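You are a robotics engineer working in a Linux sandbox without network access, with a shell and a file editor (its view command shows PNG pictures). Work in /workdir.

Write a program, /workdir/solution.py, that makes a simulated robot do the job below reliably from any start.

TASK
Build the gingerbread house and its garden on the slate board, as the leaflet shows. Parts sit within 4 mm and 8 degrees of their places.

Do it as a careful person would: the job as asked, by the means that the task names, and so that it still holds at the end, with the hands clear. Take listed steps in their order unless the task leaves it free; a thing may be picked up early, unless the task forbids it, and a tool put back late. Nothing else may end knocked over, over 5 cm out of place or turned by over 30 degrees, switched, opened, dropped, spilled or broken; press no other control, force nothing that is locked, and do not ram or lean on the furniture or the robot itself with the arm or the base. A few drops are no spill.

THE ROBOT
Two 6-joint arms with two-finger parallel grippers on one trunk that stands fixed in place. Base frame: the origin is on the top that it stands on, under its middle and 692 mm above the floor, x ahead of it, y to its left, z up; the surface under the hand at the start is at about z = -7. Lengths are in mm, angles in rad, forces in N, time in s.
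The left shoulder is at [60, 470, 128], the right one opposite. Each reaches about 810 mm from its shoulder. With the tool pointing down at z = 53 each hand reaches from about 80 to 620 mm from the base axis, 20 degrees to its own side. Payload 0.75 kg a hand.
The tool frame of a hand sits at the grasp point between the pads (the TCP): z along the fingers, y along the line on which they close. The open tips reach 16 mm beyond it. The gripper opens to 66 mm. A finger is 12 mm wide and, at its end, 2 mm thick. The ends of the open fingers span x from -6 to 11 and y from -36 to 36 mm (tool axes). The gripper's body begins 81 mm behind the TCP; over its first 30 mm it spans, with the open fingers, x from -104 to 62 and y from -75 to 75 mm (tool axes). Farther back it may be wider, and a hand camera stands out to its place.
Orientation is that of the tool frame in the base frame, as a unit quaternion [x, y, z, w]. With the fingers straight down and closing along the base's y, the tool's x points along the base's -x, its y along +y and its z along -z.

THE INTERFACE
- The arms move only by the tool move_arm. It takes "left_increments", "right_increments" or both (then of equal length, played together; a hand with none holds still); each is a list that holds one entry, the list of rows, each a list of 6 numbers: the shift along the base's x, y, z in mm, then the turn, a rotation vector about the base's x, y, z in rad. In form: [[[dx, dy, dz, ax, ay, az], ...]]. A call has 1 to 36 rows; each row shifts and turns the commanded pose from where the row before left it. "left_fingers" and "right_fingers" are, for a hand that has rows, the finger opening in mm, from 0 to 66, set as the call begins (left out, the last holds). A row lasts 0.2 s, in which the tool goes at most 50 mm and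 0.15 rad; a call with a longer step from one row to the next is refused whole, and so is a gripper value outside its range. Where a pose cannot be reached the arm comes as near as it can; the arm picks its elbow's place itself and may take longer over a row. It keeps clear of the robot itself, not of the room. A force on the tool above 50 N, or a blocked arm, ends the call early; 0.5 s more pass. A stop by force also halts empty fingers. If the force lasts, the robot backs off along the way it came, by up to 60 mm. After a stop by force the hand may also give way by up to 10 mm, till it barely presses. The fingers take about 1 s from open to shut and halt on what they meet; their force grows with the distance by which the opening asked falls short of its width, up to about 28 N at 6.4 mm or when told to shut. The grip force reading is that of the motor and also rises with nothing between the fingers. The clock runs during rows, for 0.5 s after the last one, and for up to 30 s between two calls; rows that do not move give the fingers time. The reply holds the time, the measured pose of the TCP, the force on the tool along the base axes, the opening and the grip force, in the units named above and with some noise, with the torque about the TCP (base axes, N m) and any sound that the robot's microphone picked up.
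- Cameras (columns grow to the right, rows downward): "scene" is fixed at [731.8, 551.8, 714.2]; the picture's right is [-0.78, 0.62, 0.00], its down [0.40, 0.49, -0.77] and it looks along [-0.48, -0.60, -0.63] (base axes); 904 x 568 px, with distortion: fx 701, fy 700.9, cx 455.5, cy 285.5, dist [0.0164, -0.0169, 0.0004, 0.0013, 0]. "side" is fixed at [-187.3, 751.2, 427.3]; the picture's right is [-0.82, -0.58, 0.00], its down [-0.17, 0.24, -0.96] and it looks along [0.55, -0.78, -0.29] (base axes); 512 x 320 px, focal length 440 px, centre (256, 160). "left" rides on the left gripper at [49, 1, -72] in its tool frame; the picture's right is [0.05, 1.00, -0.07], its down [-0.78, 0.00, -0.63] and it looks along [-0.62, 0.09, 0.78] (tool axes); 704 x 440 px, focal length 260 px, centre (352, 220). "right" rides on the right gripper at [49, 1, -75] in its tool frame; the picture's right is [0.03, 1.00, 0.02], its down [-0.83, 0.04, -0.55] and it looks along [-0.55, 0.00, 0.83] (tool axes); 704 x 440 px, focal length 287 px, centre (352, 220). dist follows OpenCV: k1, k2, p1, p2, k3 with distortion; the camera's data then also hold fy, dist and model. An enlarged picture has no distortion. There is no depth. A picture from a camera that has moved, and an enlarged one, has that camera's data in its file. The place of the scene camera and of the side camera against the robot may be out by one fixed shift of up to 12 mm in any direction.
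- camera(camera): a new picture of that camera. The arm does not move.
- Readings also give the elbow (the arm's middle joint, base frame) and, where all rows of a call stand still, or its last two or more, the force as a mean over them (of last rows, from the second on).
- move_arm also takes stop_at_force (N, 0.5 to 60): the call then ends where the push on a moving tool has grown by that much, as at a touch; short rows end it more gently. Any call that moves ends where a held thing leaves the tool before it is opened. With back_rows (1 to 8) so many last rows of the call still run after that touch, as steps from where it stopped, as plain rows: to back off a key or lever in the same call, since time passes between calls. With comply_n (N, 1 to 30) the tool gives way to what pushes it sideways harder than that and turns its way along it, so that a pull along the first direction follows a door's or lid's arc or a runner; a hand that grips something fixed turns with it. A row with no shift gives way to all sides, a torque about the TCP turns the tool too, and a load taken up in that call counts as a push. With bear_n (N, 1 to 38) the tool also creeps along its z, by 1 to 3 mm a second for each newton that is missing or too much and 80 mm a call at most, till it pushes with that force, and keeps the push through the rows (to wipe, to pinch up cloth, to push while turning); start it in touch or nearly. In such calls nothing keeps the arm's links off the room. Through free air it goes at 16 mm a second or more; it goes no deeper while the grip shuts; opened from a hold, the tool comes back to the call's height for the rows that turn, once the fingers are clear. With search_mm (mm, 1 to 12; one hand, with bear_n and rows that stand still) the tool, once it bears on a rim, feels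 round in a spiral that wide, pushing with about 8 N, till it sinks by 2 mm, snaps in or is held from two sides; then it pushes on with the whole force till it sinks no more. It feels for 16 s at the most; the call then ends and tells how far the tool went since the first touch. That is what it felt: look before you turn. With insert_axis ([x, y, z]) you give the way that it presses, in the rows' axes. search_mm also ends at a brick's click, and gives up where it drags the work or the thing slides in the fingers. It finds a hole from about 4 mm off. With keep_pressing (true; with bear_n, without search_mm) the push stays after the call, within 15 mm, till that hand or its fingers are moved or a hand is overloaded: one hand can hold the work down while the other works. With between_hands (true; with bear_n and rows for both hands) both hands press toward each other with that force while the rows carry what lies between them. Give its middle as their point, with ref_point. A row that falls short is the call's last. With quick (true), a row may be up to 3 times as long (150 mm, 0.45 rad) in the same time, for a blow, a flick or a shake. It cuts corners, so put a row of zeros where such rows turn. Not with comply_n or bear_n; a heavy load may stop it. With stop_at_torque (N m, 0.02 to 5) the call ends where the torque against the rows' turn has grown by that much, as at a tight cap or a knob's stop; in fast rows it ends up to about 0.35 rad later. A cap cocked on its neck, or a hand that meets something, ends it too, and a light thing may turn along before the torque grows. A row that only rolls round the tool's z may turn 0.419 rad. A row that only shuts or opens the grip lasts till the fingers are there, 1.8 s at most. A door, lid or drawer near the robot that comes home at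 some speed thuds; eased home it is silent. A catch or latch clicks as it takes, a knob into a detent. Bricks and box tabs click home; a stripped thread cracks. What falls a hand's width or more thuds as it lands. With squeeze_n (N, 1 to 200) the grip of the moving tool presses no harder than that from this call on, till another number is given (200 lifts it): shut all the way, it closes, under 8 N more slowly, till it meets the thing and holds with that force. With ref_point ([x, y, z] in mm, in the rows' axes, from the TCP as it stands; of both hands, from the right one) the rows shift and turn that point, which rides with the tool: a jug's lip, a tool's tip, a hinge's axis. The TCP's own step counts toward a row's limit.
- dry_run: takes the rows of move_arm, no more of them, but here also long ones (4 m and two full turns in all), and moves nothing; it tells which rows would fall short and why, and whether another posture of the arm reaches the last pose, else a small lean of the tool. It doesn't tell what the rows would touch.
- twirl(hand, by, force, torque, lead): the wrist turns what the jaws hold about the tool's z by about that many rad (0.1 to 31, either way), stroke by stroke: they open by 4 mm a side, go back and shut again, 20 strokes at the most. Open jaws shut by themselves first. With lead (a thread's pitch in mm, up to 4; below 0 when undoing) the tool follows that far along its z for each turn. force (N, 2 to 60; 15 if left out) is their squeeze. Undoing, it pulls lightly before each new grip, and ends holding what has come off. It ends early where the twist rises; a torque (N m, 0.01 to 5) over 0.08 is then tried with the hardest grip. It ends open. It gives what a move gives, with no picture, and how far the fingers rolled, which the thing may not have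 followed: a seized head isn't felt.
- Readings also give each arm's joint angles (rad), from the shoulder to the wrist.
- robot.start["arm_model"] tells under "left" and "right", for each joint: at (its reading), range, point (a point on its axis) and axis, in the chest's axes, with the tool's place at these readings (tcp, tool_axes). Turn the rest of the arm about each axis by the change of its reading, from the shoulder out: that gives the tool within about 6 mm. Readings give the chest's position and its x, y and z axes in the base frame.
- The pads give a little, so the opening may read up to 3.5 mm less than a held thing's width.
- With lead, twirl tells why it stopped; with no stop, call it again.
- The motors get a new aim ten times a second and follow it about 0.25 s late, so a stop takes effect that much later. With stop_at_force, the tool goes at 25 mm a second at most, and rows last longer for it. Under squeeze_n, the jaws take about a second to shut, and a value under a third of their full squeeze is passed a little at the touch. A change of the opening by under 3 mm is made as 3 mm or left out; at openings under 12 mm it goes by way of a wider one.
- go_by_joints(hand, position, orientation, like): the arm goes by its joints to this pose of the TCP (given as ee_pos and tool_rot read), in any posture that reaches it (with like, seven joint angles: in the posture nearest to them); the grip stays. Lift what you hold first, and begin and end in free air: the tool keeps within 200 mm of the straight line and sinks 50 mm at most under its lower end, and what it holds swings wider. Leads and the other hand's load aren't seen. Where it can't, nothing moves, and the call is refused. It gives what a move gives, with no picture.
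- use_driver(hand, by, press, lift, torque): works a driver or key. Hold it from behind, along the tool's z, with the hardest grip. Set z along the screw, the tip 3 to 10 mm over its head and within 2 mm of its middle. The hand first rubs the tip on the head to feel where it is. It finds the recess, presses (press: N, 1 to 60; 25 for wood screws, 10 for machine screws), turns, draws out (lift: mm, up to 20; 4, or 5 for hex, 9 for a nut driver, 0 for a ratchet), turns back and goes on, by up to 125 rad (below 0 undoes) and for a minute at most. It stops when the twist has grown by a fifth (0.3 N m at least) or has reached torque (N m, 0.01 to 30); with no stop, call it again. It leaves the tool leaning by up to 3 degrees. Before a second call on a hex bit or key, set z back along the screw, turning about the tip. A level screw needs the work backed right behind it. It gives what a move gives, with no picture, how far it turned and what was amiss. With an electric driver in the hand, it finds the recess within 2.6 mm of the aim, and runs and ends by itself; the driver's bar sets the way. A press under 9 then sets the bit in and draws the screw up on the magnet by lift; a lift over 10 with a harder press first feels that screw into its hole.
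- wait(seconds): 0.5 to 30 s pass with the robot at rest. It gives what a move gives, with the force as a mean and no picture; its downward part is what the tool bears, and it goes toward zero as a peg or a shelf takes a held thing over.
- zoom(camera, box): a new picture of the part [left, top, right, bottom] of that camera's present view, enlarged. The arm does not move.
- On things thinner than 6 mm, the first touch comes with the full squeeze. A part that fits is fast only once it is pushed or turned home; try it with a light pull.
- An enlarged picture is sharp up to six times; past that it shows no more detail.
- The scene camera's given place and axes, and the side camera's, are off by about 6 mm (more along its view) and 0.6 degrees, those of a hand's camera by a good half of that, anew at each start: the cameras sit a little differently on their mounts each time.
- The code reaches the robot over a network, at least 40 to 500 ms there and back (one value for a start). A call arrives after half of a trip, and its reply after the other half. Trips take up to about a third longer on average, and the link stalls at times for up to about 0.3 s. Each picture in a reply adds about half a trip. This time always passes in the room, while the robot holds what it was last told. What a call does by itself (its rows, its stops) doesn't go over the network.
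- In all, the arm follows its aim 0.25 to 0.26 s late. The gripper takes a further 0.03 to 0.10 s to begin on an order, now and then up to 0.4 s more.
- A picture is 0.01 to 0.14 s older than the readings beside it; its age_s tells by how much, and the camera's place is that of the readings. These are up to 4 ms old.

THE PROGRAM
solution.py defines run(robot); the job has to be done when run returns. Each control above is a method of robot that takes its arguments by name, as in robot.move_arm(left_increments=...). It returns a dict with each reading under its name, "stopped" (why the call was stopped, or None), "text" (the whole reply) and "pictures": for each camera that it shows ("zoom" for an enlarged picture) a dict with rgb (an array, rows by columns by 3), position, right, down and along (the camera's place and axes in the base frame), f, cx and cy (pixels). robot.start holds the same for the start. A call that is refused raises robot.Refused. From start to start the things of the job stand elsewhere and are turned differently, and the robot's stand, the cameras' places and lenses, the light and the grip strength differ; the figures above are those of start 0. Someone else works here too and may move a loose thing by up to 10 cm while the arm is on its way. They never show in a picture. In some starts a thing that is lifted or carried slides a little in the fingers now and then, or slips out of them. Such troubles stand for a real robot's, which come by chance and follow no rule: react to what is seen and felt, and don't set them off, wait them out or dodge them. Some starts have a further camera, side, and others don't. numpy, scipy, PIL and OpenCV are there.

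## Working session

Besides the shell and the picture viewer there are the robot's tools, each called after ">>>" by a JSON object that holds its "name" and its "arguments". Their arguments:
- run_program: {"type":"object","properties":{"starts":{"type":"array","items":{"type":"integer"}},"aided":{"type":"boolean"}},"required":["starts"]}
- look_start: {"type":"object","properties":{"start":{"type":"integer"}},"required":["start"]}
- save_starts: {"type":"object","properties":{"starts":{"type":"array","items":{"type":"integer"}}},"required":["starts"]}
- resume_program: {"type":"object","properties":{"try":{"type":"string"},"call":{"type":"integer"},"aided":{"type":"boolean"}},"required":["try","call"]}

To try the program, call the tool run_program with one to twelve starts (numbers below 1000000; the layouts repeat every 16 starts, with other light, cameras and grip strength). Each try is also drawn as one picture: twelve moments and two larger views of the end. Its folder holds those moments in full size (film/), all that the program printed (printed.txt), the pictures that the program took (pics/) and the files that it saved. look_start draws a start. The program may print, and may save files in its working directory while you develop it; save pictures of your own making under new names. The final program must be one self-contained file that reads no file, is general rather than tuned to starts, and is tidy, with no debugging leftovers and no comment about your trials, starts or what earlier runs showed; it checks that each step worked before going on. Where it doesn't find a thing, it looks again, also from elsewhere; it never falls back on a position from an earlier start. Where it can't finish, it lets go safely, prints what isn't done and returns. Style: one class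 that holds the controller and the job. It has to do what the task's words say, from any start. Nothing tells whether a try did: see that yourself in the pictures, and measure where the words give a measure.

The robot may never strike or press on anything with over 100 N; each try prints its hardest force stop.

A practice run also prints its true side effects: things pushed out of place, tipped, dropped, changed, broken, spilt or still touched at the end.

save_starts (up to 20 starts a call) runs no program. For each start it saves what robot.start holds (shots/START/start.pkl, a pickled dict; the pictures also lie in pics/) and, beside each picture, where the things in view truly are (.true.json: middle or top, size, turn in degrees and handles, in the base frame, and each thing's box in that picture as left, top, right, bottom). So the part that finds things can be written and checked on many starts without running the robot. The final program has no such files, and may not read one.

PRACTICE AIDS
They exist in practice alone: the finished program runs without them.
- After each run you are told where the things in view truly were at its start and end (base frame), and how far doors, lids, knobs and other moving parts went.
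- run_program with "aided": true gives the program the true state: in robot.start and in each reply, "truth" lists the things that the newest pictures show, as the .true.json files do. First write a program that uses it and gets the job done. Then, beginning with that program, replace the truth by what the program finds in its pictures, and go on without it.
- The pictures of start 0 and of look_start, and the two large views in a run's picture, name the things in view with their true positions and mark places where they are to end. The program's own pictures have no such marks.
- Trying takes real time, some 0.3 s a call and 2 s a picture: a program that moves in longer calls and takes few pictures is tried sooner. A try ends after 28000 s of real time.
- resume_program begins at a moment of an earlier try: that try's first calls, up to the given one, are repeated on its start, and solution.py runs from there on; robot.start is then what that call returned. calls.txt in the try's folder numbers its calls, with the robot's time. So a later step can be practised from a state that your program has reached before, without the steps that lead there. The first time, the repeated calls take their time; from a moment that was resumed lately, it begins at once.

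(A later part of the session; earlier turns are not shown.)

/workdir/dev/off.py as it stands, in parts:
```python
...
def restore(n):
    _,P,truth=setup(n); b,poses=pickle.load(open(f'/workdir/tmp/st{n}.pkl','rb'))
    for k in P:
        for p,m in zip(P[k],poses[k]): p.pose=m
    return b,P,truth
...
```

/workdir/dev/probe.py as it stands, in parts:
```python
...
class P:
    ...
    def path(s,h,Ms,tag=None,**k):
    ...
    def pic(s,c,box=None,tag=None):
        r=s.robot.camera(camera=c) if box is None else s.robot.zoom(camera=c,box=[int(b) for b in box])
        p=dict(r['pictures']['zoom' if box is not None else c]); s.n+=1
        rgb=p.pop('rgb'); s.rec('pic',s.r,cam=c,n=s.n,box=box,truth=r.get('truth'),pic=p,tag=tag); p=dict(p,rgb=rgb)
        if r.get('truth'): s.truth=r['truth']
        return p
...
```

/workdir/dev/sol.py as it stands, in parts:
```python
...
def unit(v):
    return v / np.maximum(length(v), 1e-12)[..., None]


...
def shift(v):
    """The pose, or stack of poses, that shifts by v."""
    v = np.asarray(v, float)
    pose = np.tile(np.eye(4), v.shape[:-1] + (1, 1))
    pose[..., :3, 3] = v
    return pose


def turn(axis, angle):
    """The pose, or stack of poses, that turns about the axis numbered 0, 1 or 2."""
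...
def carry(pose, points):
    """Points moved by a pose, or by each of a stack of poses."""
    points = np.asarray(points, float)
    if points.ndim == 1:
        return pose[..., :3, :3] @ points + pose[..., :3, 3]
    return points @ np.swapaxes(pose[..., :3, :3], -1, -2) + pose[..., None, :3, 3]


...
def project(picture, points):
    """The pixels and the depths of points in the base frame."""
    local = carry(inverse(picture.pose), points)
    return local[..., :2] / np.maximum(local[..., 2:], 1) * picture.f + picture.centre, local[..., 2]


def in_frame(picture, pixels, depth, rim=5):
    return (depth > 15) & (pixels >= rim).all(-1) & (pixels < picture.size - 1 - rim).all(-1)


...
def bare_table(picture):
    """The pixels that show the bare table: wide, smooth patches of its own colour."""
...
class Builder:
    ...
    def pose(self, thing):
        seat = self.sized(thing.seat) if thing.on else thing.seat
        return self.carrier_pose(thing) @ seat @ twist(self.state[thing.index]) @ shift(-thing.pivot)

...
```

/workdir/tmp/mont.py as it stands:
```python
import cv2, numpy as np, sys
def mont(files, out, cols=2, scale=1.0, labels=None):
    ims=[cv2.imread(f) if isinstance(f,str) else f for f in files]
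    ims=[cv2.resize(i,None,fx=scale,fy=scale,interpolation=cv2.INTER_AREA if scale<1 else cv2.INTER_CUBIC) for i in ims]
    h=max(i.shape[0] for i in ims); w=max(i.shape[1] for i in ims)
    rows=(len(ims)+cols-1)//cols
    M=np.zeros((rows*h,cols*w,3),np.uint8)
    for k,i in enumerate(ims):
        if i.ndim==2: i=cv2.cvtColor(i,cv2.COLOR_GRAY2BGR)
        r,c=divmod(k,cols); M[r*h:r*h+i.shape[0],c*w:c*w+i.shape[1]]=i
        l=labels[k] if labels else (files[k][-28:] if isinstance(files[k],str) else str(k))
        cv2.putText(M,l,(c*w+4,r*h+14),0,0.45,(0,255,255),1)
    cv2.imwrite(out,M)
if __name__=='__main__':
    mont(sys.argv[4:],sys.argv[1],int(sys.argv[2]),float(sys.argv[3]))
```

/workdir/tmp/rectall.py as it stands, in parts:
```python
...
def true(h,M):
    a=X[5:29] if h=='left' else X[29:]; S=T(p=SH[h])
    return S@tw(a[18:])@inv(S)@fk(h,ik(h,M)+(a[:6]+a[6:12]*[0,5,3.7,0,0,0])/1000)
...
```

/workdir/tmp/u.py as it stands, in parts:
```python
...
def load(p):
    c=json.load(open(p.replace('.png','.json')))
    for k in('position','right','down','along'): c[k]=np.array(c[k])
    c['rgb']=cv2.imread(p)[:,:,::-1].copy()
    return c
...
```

View /workdir/tmp/a.png

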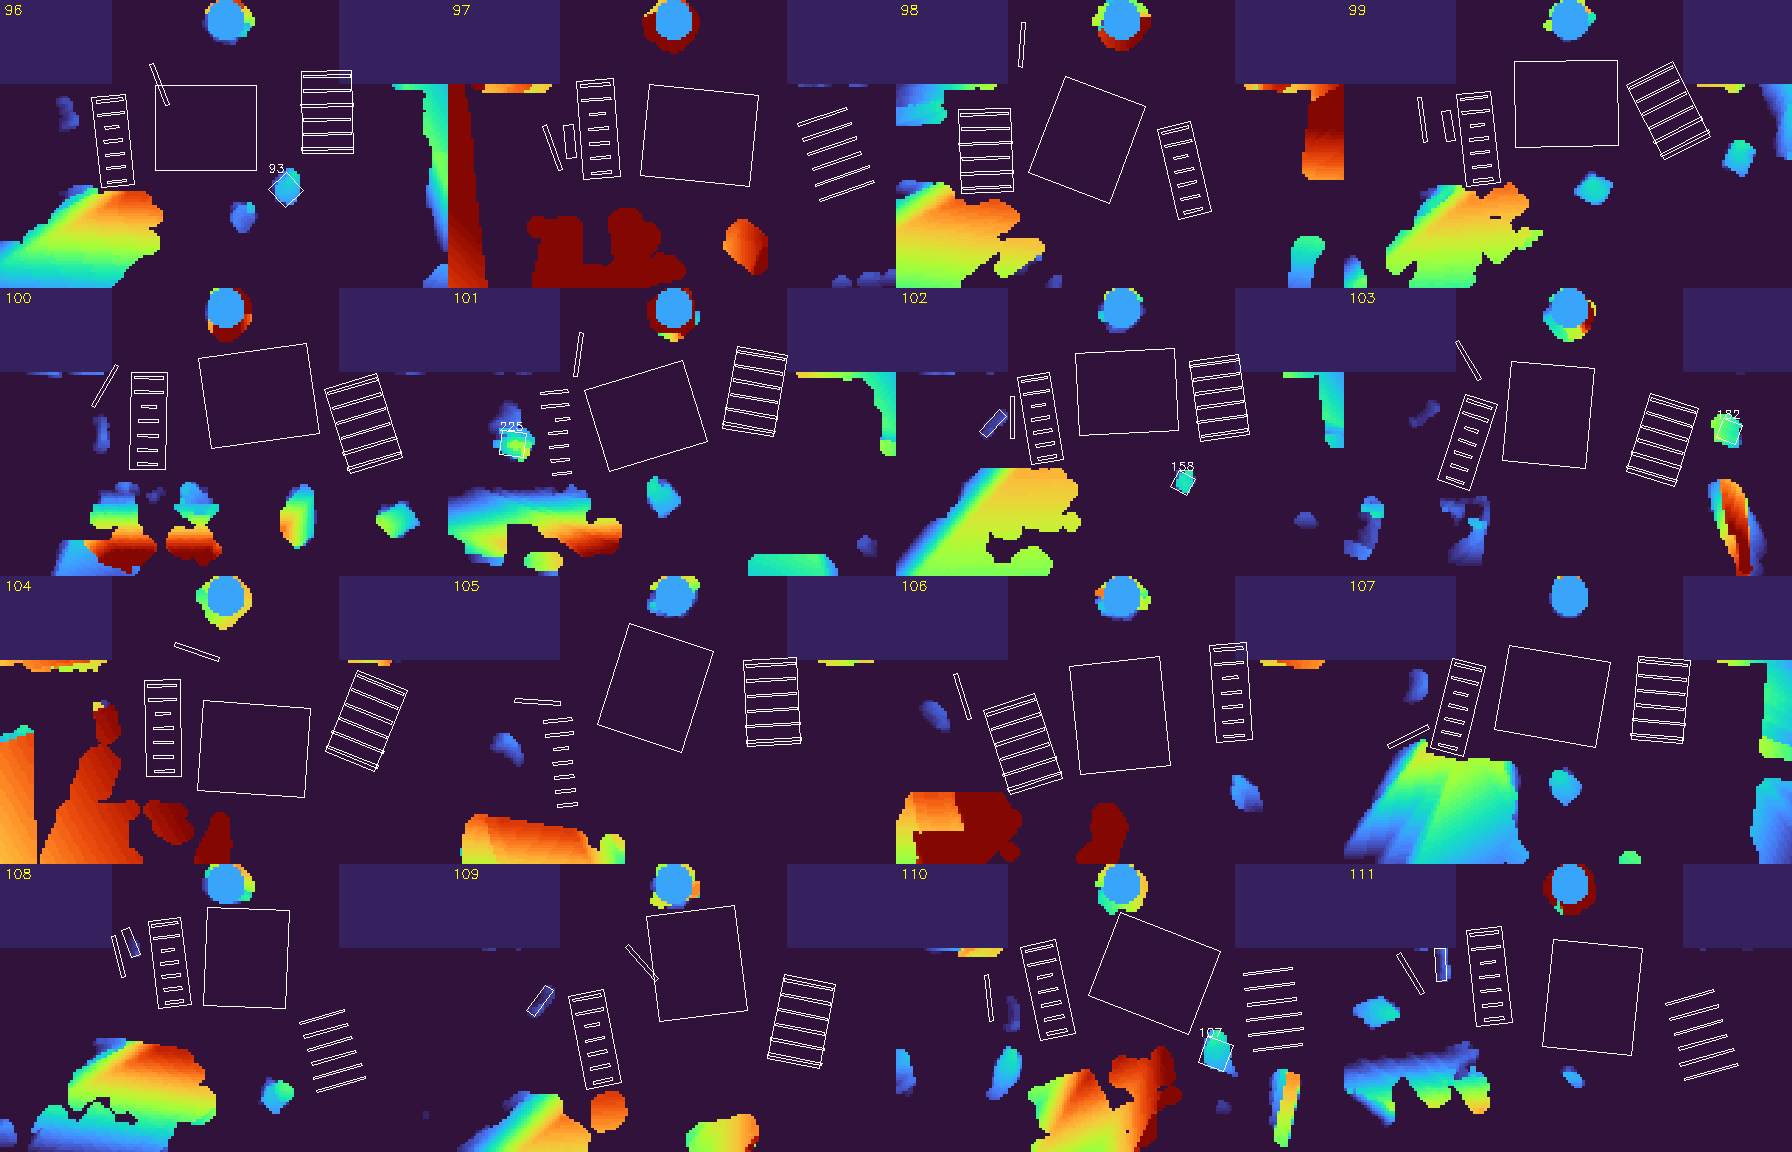

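```bash
cd /workdir; cat dev/probe_survey.py | head -40; cat > tmp/p2.py <<'EOF'
import sys; sys.path.insert(0,'/workdir/dev')
from off import *
ims=[]
for n in (96,103,104):
    b,P,truth=restore(n)
    S=P['survey']
    print([ (p.camera.name[0],)+tuple(p.pose[:3,3].round()) for p in S][:0])
    good=sorted(S+P['rack'],key=lambda p:-unit(np.array([600,-250,100])-p.pose[:3,3])@p.pose[:3,2])[:3]
    ims+=[p.rgb[:,:,::-1].astype(np.uint8) for p in good]
mont(ims,'/workdir/tmp/a.png',3,0.8)
print(hasattr(cv2,'SIFT_create'),cv2.__version__)
EOF
python tmp/p2.py; grep -h -i -A12 leaflet shots/*/pics/*.true.json | head -30; ls shots
```

```text
import sys; sys.path.insert(0,'/workdir/dev')
from probe import *
ST=[(190,220,320,100,28,0),(280,240,320,55,25,10),(190,210,310,-10,8,-12),(310,210,310,-90,12,0),(330,210,320,-150,25,-15),(310,330,320,-185,38,0)]
def both(p,Ms):
    a={h:ik(h,p.cmd[h]) for h in SH}; b={h:ik(h,Ms[h]) for h in SH}; n=1
    while True:
        P={h:[fk(h,a[h]+(b[h]-a[h])*i/n) for i in range(n+1)] for h in SH}
        R={h:[np.r_[B[:3,3]-A[:3,3],rv(B[:3,:3]@A[:3,:3].T)] for A,B in zip(P[h],P[h][1:])]+[np.zeros(6)] for h in SH}
        if all(np.linalg.norm(r[:3])<45 and np.linalg.norm(r[3:])<.148 for h in SH for r in R[h]): break
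        n+=1
    p.cmd=dict(Ms); p.r=p.robot.move_arm(**{h+'_increments':[np.array(R[h]).tolist()] for h in SH}); p.rec('move',p.r,tag=None)
    if p.r['stopped'] or max(np.linalg.norm(p.r[h+'_ee_pos']-Ms[h][:3,3]) for h in SH)>25: print('short')
def run(robot):
    p=P(robot)
    for h in SH: p.cmd[h][:3,:3]=down(0)
    th={}
    try:
        both(p,{h:T(down(0),[300,(1 if h=='left' else -1)*200,310]) for h in SH})
        for x,y,z,a,t,r in ST:
            both(p,{h:T(down(a*s,t,r*s),[x,y*s,z]) for h,s in(('left',1),('right',-1))})
            for h in SH:
                c=p.pic(h,tag='survey'); th.update({t['name']:t for t in p.truth})
                ps=[t['centre'] for t in p.truth if t['name'].startswith('ginger') and (t['centre'][1]>0)==(h=='left')]
                if len(ps)>3:
                    try: p.zoom_at(h,c,np.mean(ps,0),150,tag='rack')
                    except robot.Refused: pass
        c=p.pic('scene',tag='scene'); p.pic('scene',[0,0,904,568],tag='scenefull')
    finally: p.save()
[]
[]
[]
True 4.12.0
0
1
10
11
12
13
14
15
16
17
18
19
2
3
4
5
6
7
8
9
```

View /workdir/tmp/a.png

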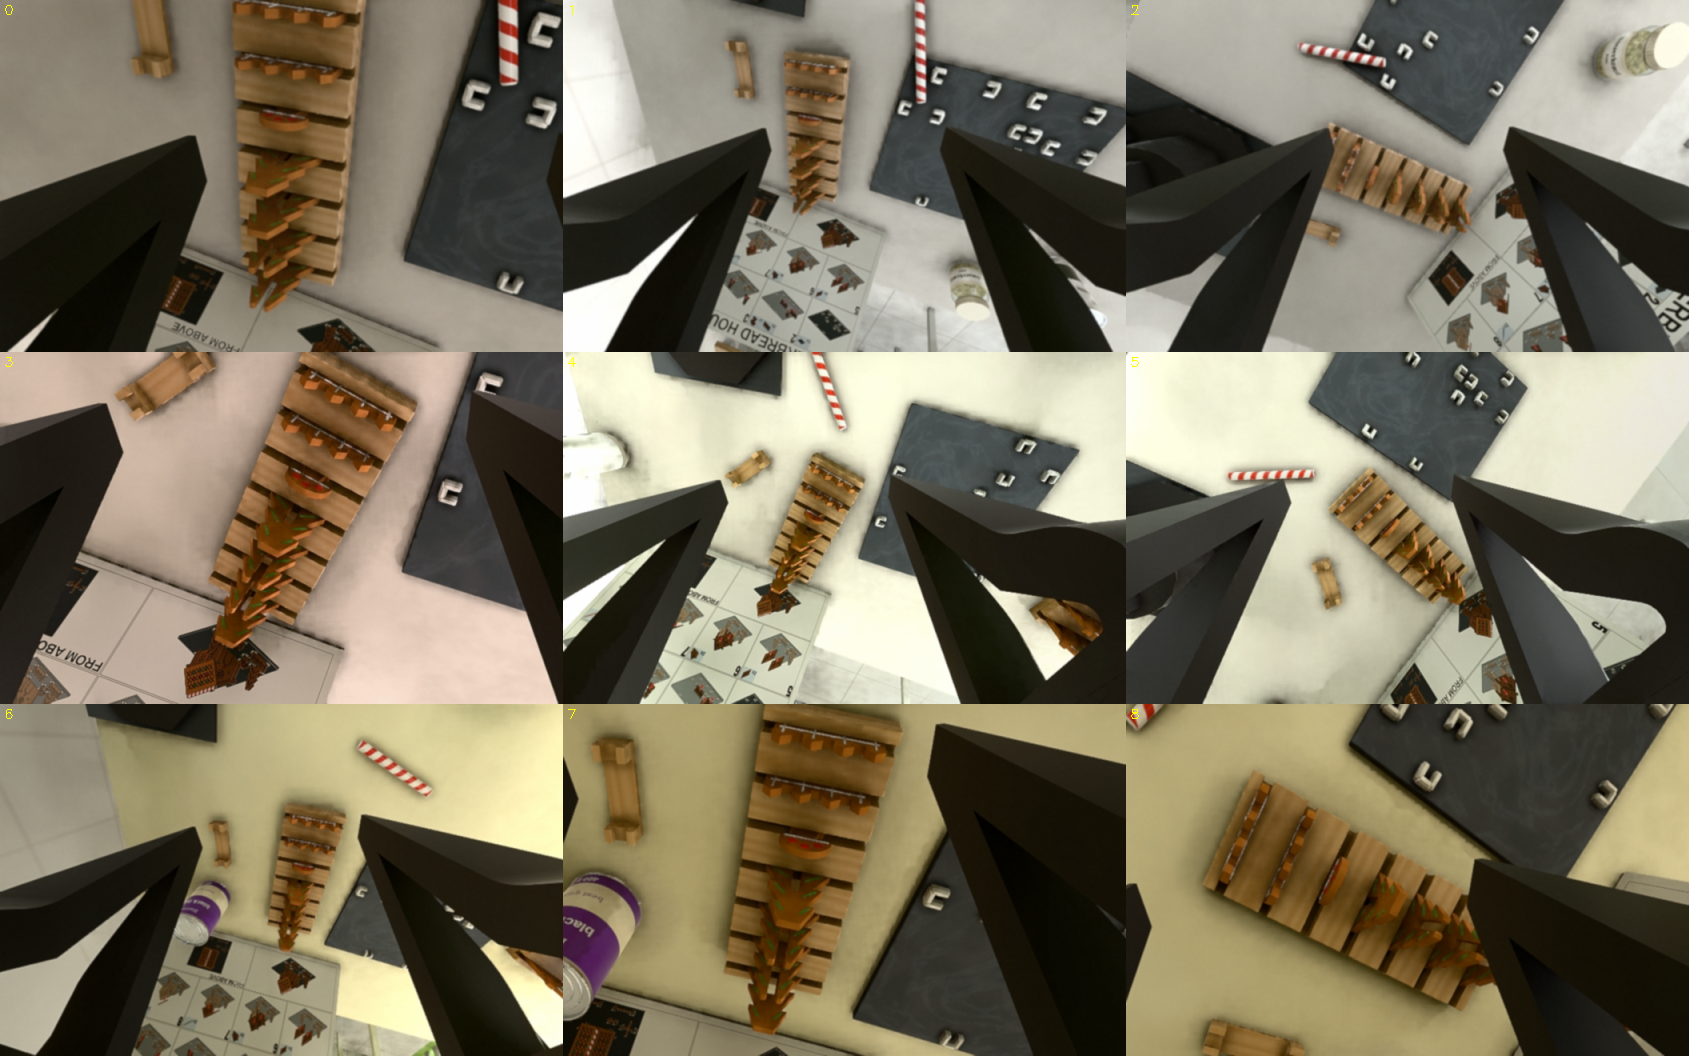

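```bash
cd /workdir; cat tmp/u.py; python - <<'EOF'
import glob,json,pickle
import numpy as np
for n in range(16):
    T={}
    for f in glob.glob(f'shots/{n}/pics/*.true.json'):
        d=json.load(open(f)); d=d if isinstance(d,list) else d.get('things',d)
        for t in d: T[t['name']]=t
    run=sorted(glob.glob(f'runs/0[01][09]_start{96+n}'))[-1]
    for e in pickle.load(open(run+'/log.pkl','rb')):
        if e['kind']=='pic':
            for t in e['truth']: T[t['name']]=t
    print(n,[(k,np.round(t['centre'][:2]).astype(int).tolist(),np.round(t['size']).astype(int).tolist()) for k,t in T.items() if not any(w in k for w in('ginger','slate','rack','candy'))])
EOF
python tmp/mont.py tmp/a.png 4 0.5 $(for i in $(seq 0 15); do ls shots/$i/pics/*scene.png | head -1; done)
```

```text
import cv2, json, numpy as np, sys
sys.path.insert(0,'/workdir/tmp')
from mont import mont
def load(p):
    c=json.load(open(p.replace('.png','.json')))
    for k in('position','right','down','along'): c[k]=np.array(c[k])
    c['rgb']=cv2.imread(p)[:,:,::-1].copy()
    return c
def proj(c,P):
    d=P-c['position']; z=d@c['along']
    return np.stack([c['f']*(d@c['right'])/z+c['cx'],c['f']*(d@c['down'])/z+c['cy']],-1)
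def rect(c,o,ex,ey,xr,yr,k=4,grid=10,off=0.5):
    xs=np.arange(xr[0],xr[1],1/k); ys=np.arange(yr[1],yr[0],-1/k)
    P=np.array(o)+xs[None,:,None]*np.array(ex)+ys[:,None,None]*np.array(ey)
    uv=(proj(c,P)-off).astype(np.float32)
    im=cv2.remap(c['rgb'][:,:,::-1],uv[...,0],uv[...,1],cv2.INTER_CUBIC)
    if grid:
        ov=im.copy()
        for x in range(int(np.ceil(xr[0]/grid))*grid,int(xr[1]),grid):
            u=int(round((x-xr[0])*k)); cv2.line(ov,(u,0),(u,im.shape[0]),(255,255,0),1)
        for y in range(int(np.ceil(yr[0]/grid))*grid,int(yr[1]),grid):
            v=int(round((yr[1]-y)*k)); cv2.line(ov,(0,v),(im.shape[1],v),(255,255,0),1)
        im=cv2.addWeighted(im,0.8,ov,0.2,0)
        for x in range(int(np.ceil(xr[0]/grid))*grid,int(xr[1]),grid):
            cv2.putText(im,str(x),(int((x-xr[0])*k)-10,10),0,0.35,(255,255,0))
        for y in range(int(np.ceil(yr[0]/grid))*grid,int(yr[1]),grid):
            cv2.putText(im,str(y),(0,int((yr[1]-y)*k)+4),0,0.35,(255,255,0))
    return im
0 [('coconut milk tin', [478, 174], [70, 70, 101])]
1 [('stick rest', [340, -295], [29, 94, 24])]
2 []
3 [('gherkins jar', [482, 69], [79, 79, 132]), ('stick rest', [296, -346], [27, 88, 22])]
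4 []
5 [('hob cream bottle', [381, -458], [69, 69, 229])]
6 [('pepper mill', [493, 177], [52, 52, 168]), ('stick rest', [324, -367], [26, 85, 21])]
7 [('pepper mill', [347, 458], [58, 58, 185])]
8 []
9 []
10 []
11 []
12 [('stick rest', [160, -270], [26, 84, 21])]
13 [('stick rest', [327, -382], [28, 91, 23])]
14 [('coconut milk tin', [479, 269], [78, 78, 115])]
15 [('hob cream bottle', [567, -3], [75, 75, 251]), ('stick rest', [224, -368], [29, 92, 23])]
```

View /workdir/tmp/a.png

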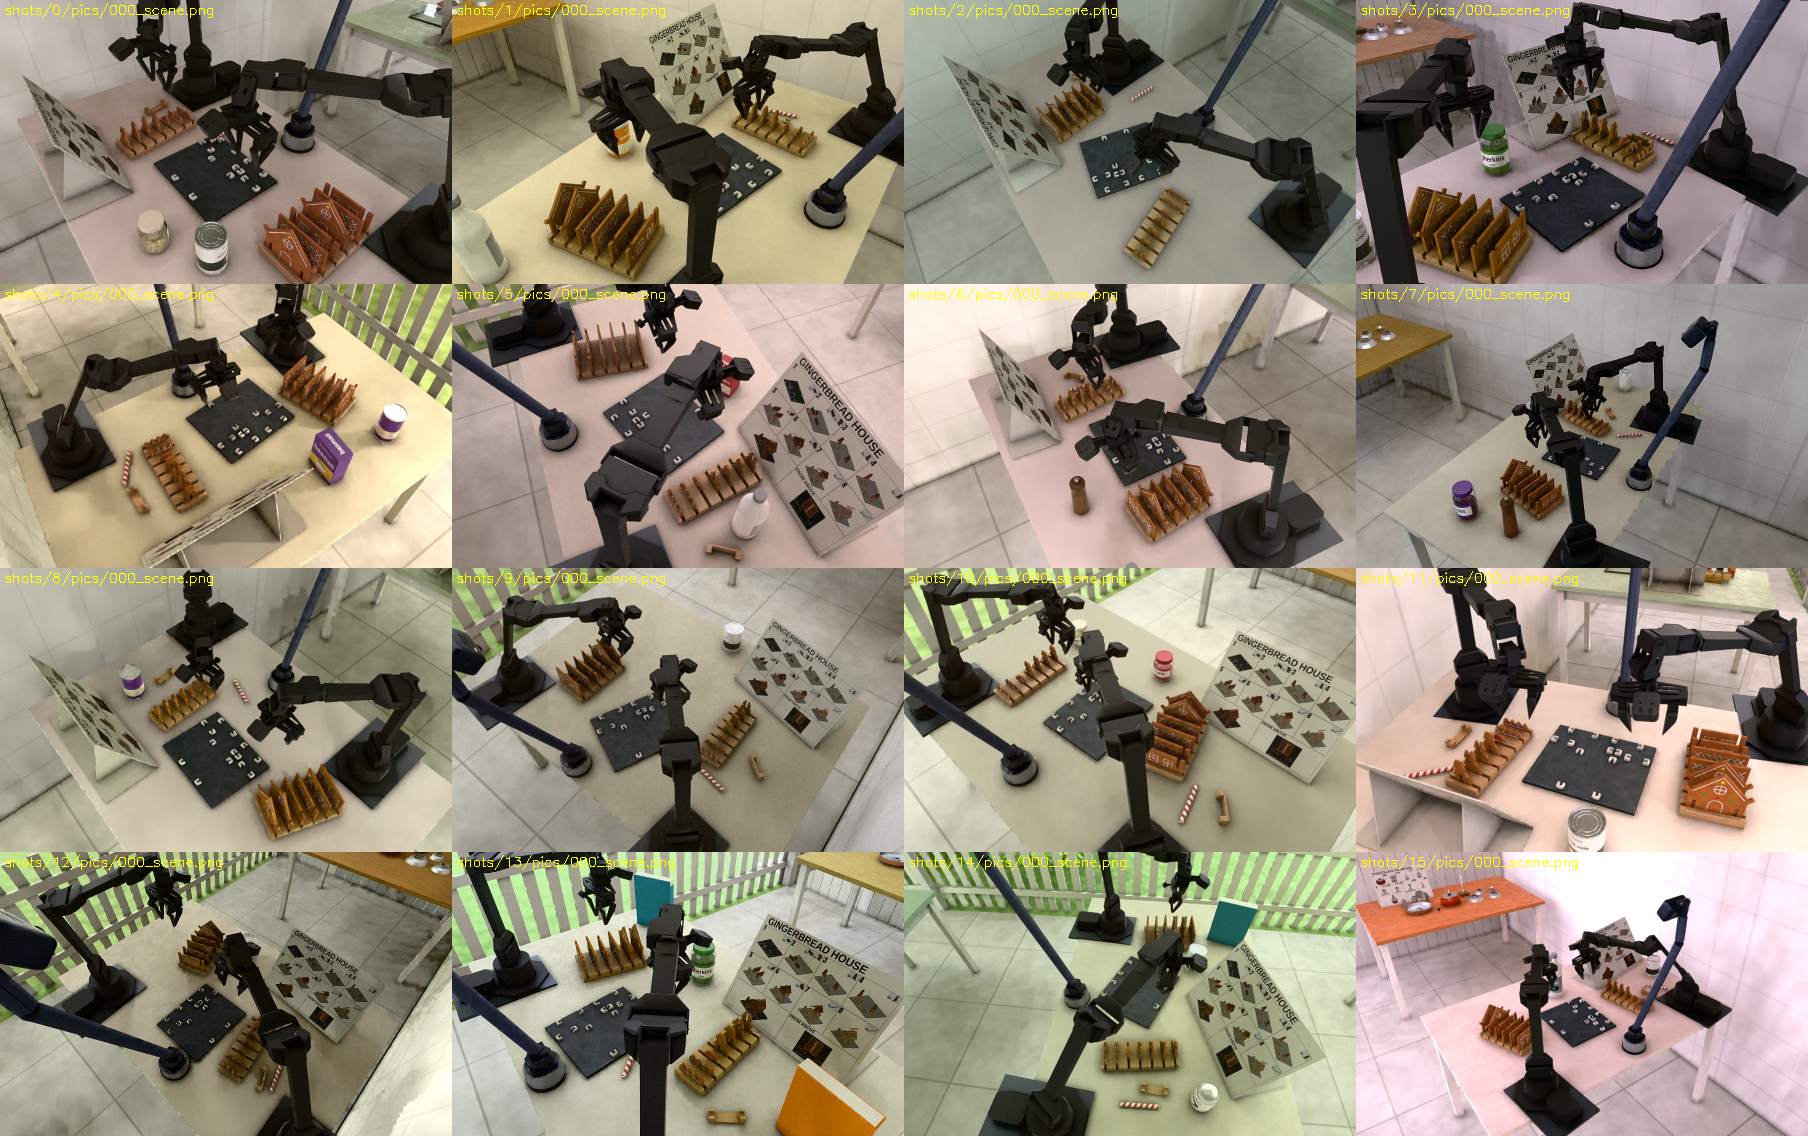

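```bash
cd /workdir; cat > tmp/p2.py <<'EOF'
import sys; sys.path.insert(0,'/workdir/dev')
from off import *
ims=[]
for n in (105,106,110):
    b,P,truth=restore(n)
    ims.append(P['scenefull'][0].rgb[:,:,::-1].astype(np.uint8)[50:500,480:])
mont(ims,'/workdir/tmp/a.png',3,1)
EOF
python tmp/p2.py
```

```text
(no output)
```

View /workdir/tmp/a.png

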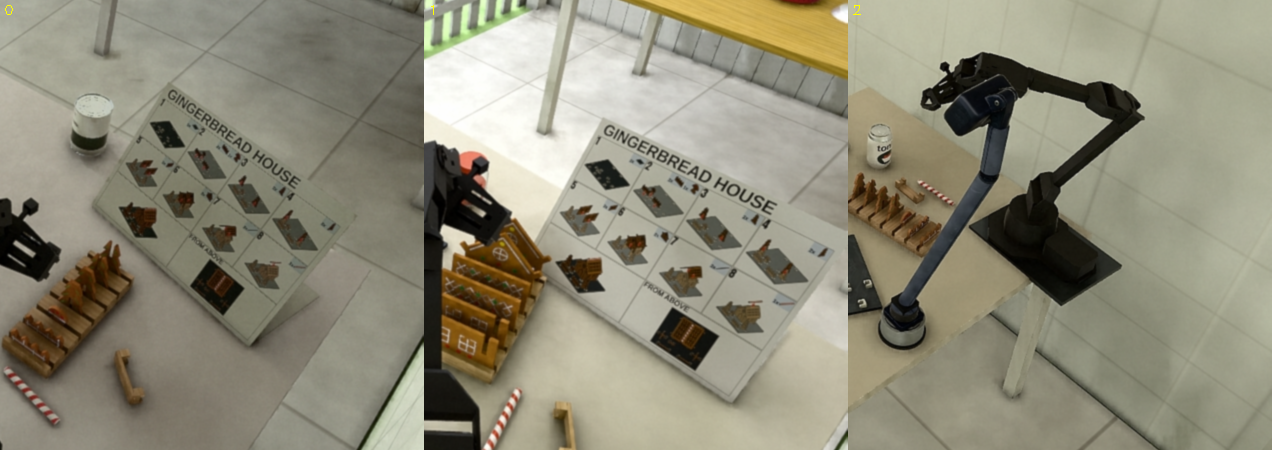

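```bash
cd /workdir; cat > tmp/p2.py <<'EOF'
import sys; sys.path.insert(0,'/workdir/dev')
from off import *
from scipy.optimize import least_squares
np.set_printoptions(precision=3)
ims=[]
for n,c in ((105,[(93,208),(251,346),(355,215),(169,82)]),(106,[(95,263),(306,404),(410,211),(178,117)])):
    b,P,truth=restore(n); pic=P['scenefull'][0]; c=np.array(c)+(480,50)
    M=lambda v: shift((v[0],v[1],b.table))@turn(2,v[2])@turn(0,-v[3])
    def res(v):
        w,h=v[4:]; return (project(pic,carry(M(v),[(-w/2,0,0),(w/2,0,0),(w/2,0,h),(-w/2,0,h)]))[0]-c).ravel()
    r=least_squares(res,[600,-250,-1.57,.4,400,300]); print(n,b.scale,r.x,np.degrees(r.x[2:4]),r.x[4:]/b.scale,r.fun)
    w,h=r.x[4:]
    xs,zs=np.meshgrid(np.linspace(-.5,.5,501)*w,np.linspace(1,0,401)*h)
    uv=project(pic,carry(M(r.x),np.stack([xs,0*xs,zs],-1)))[0].astype(np.float32)
    im=cv2.remap(pic.rgb[:,:,::-1].astype(np.uint8),uv,None,cv2.INTER_CUBIC); im[::40,::4]=(255,255,0); im[::4,::50]=(255,255,0); ims.append(im)
mont(ims,'/workdir/tmp/a.png',2,1)
EOF
python tmp/p2.py
```

```text
105 1.0103612337926509 [ 681.305 -369.121   -1.689    0.517  418.275  296.22 ] [-96.8    29.611] [413.986 293.182] [ 0.867 -0.646 -0.872  0.416  0.84  -0.612 -0.859  0.873]
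106 1.0338807148398248 [ 579.811 -456.408   -1.463    0.806  415.138  338.177] [-83.846  46.193] [401.533 327.095] [-4.851  6.723 -2.692 -9.789  6.133  3.379  0.491  0.844]
```

View /workdir/tmp/a.png

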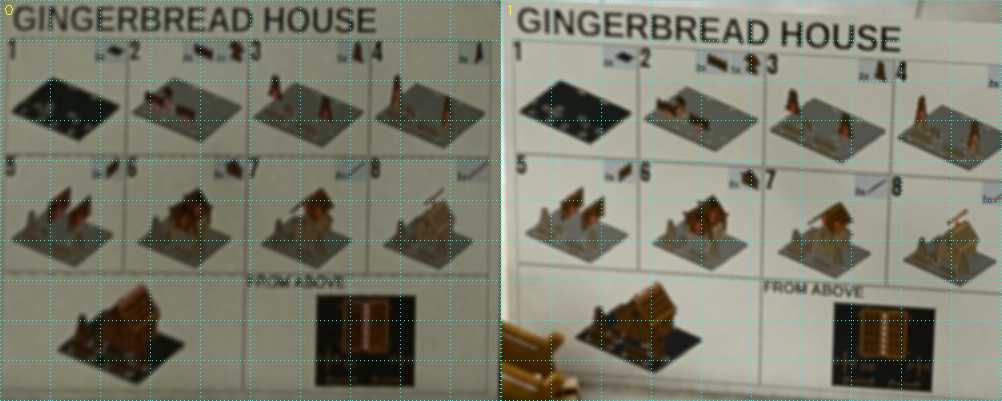

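```bash
cd /workdir; cat > tmp/p2.py <<'EOF'
import sys; sys.path.insert(0,'/workdir/dev')
from off import *
ims=[]
for n,c in ((111,(567,-3,120)),):
    b,P,truth=restore(n)
    for p in P['survey']+P['scenefull']:
        uv,d=project(p,np.array([c]))
        if in_frame(p,uv,d)[0]:
            im=p.rgb[:,:,::-1].astype(np.uint8).copy(); m=bare_table(p); im[m]=im[m]*(.7,1,.7)
            for z in (0,80,160,240): cv2.circle(im,tuple(project(p,np.array(c[:2]+(z,)))[0].astype(int).tolist()),3,(255,0,255),-1)
            ims.append(im)
mont(ims,'/workdir/tmp/a.png',3,.7)
EOF
python tmp/p2.py
```

```text
(no output)
```

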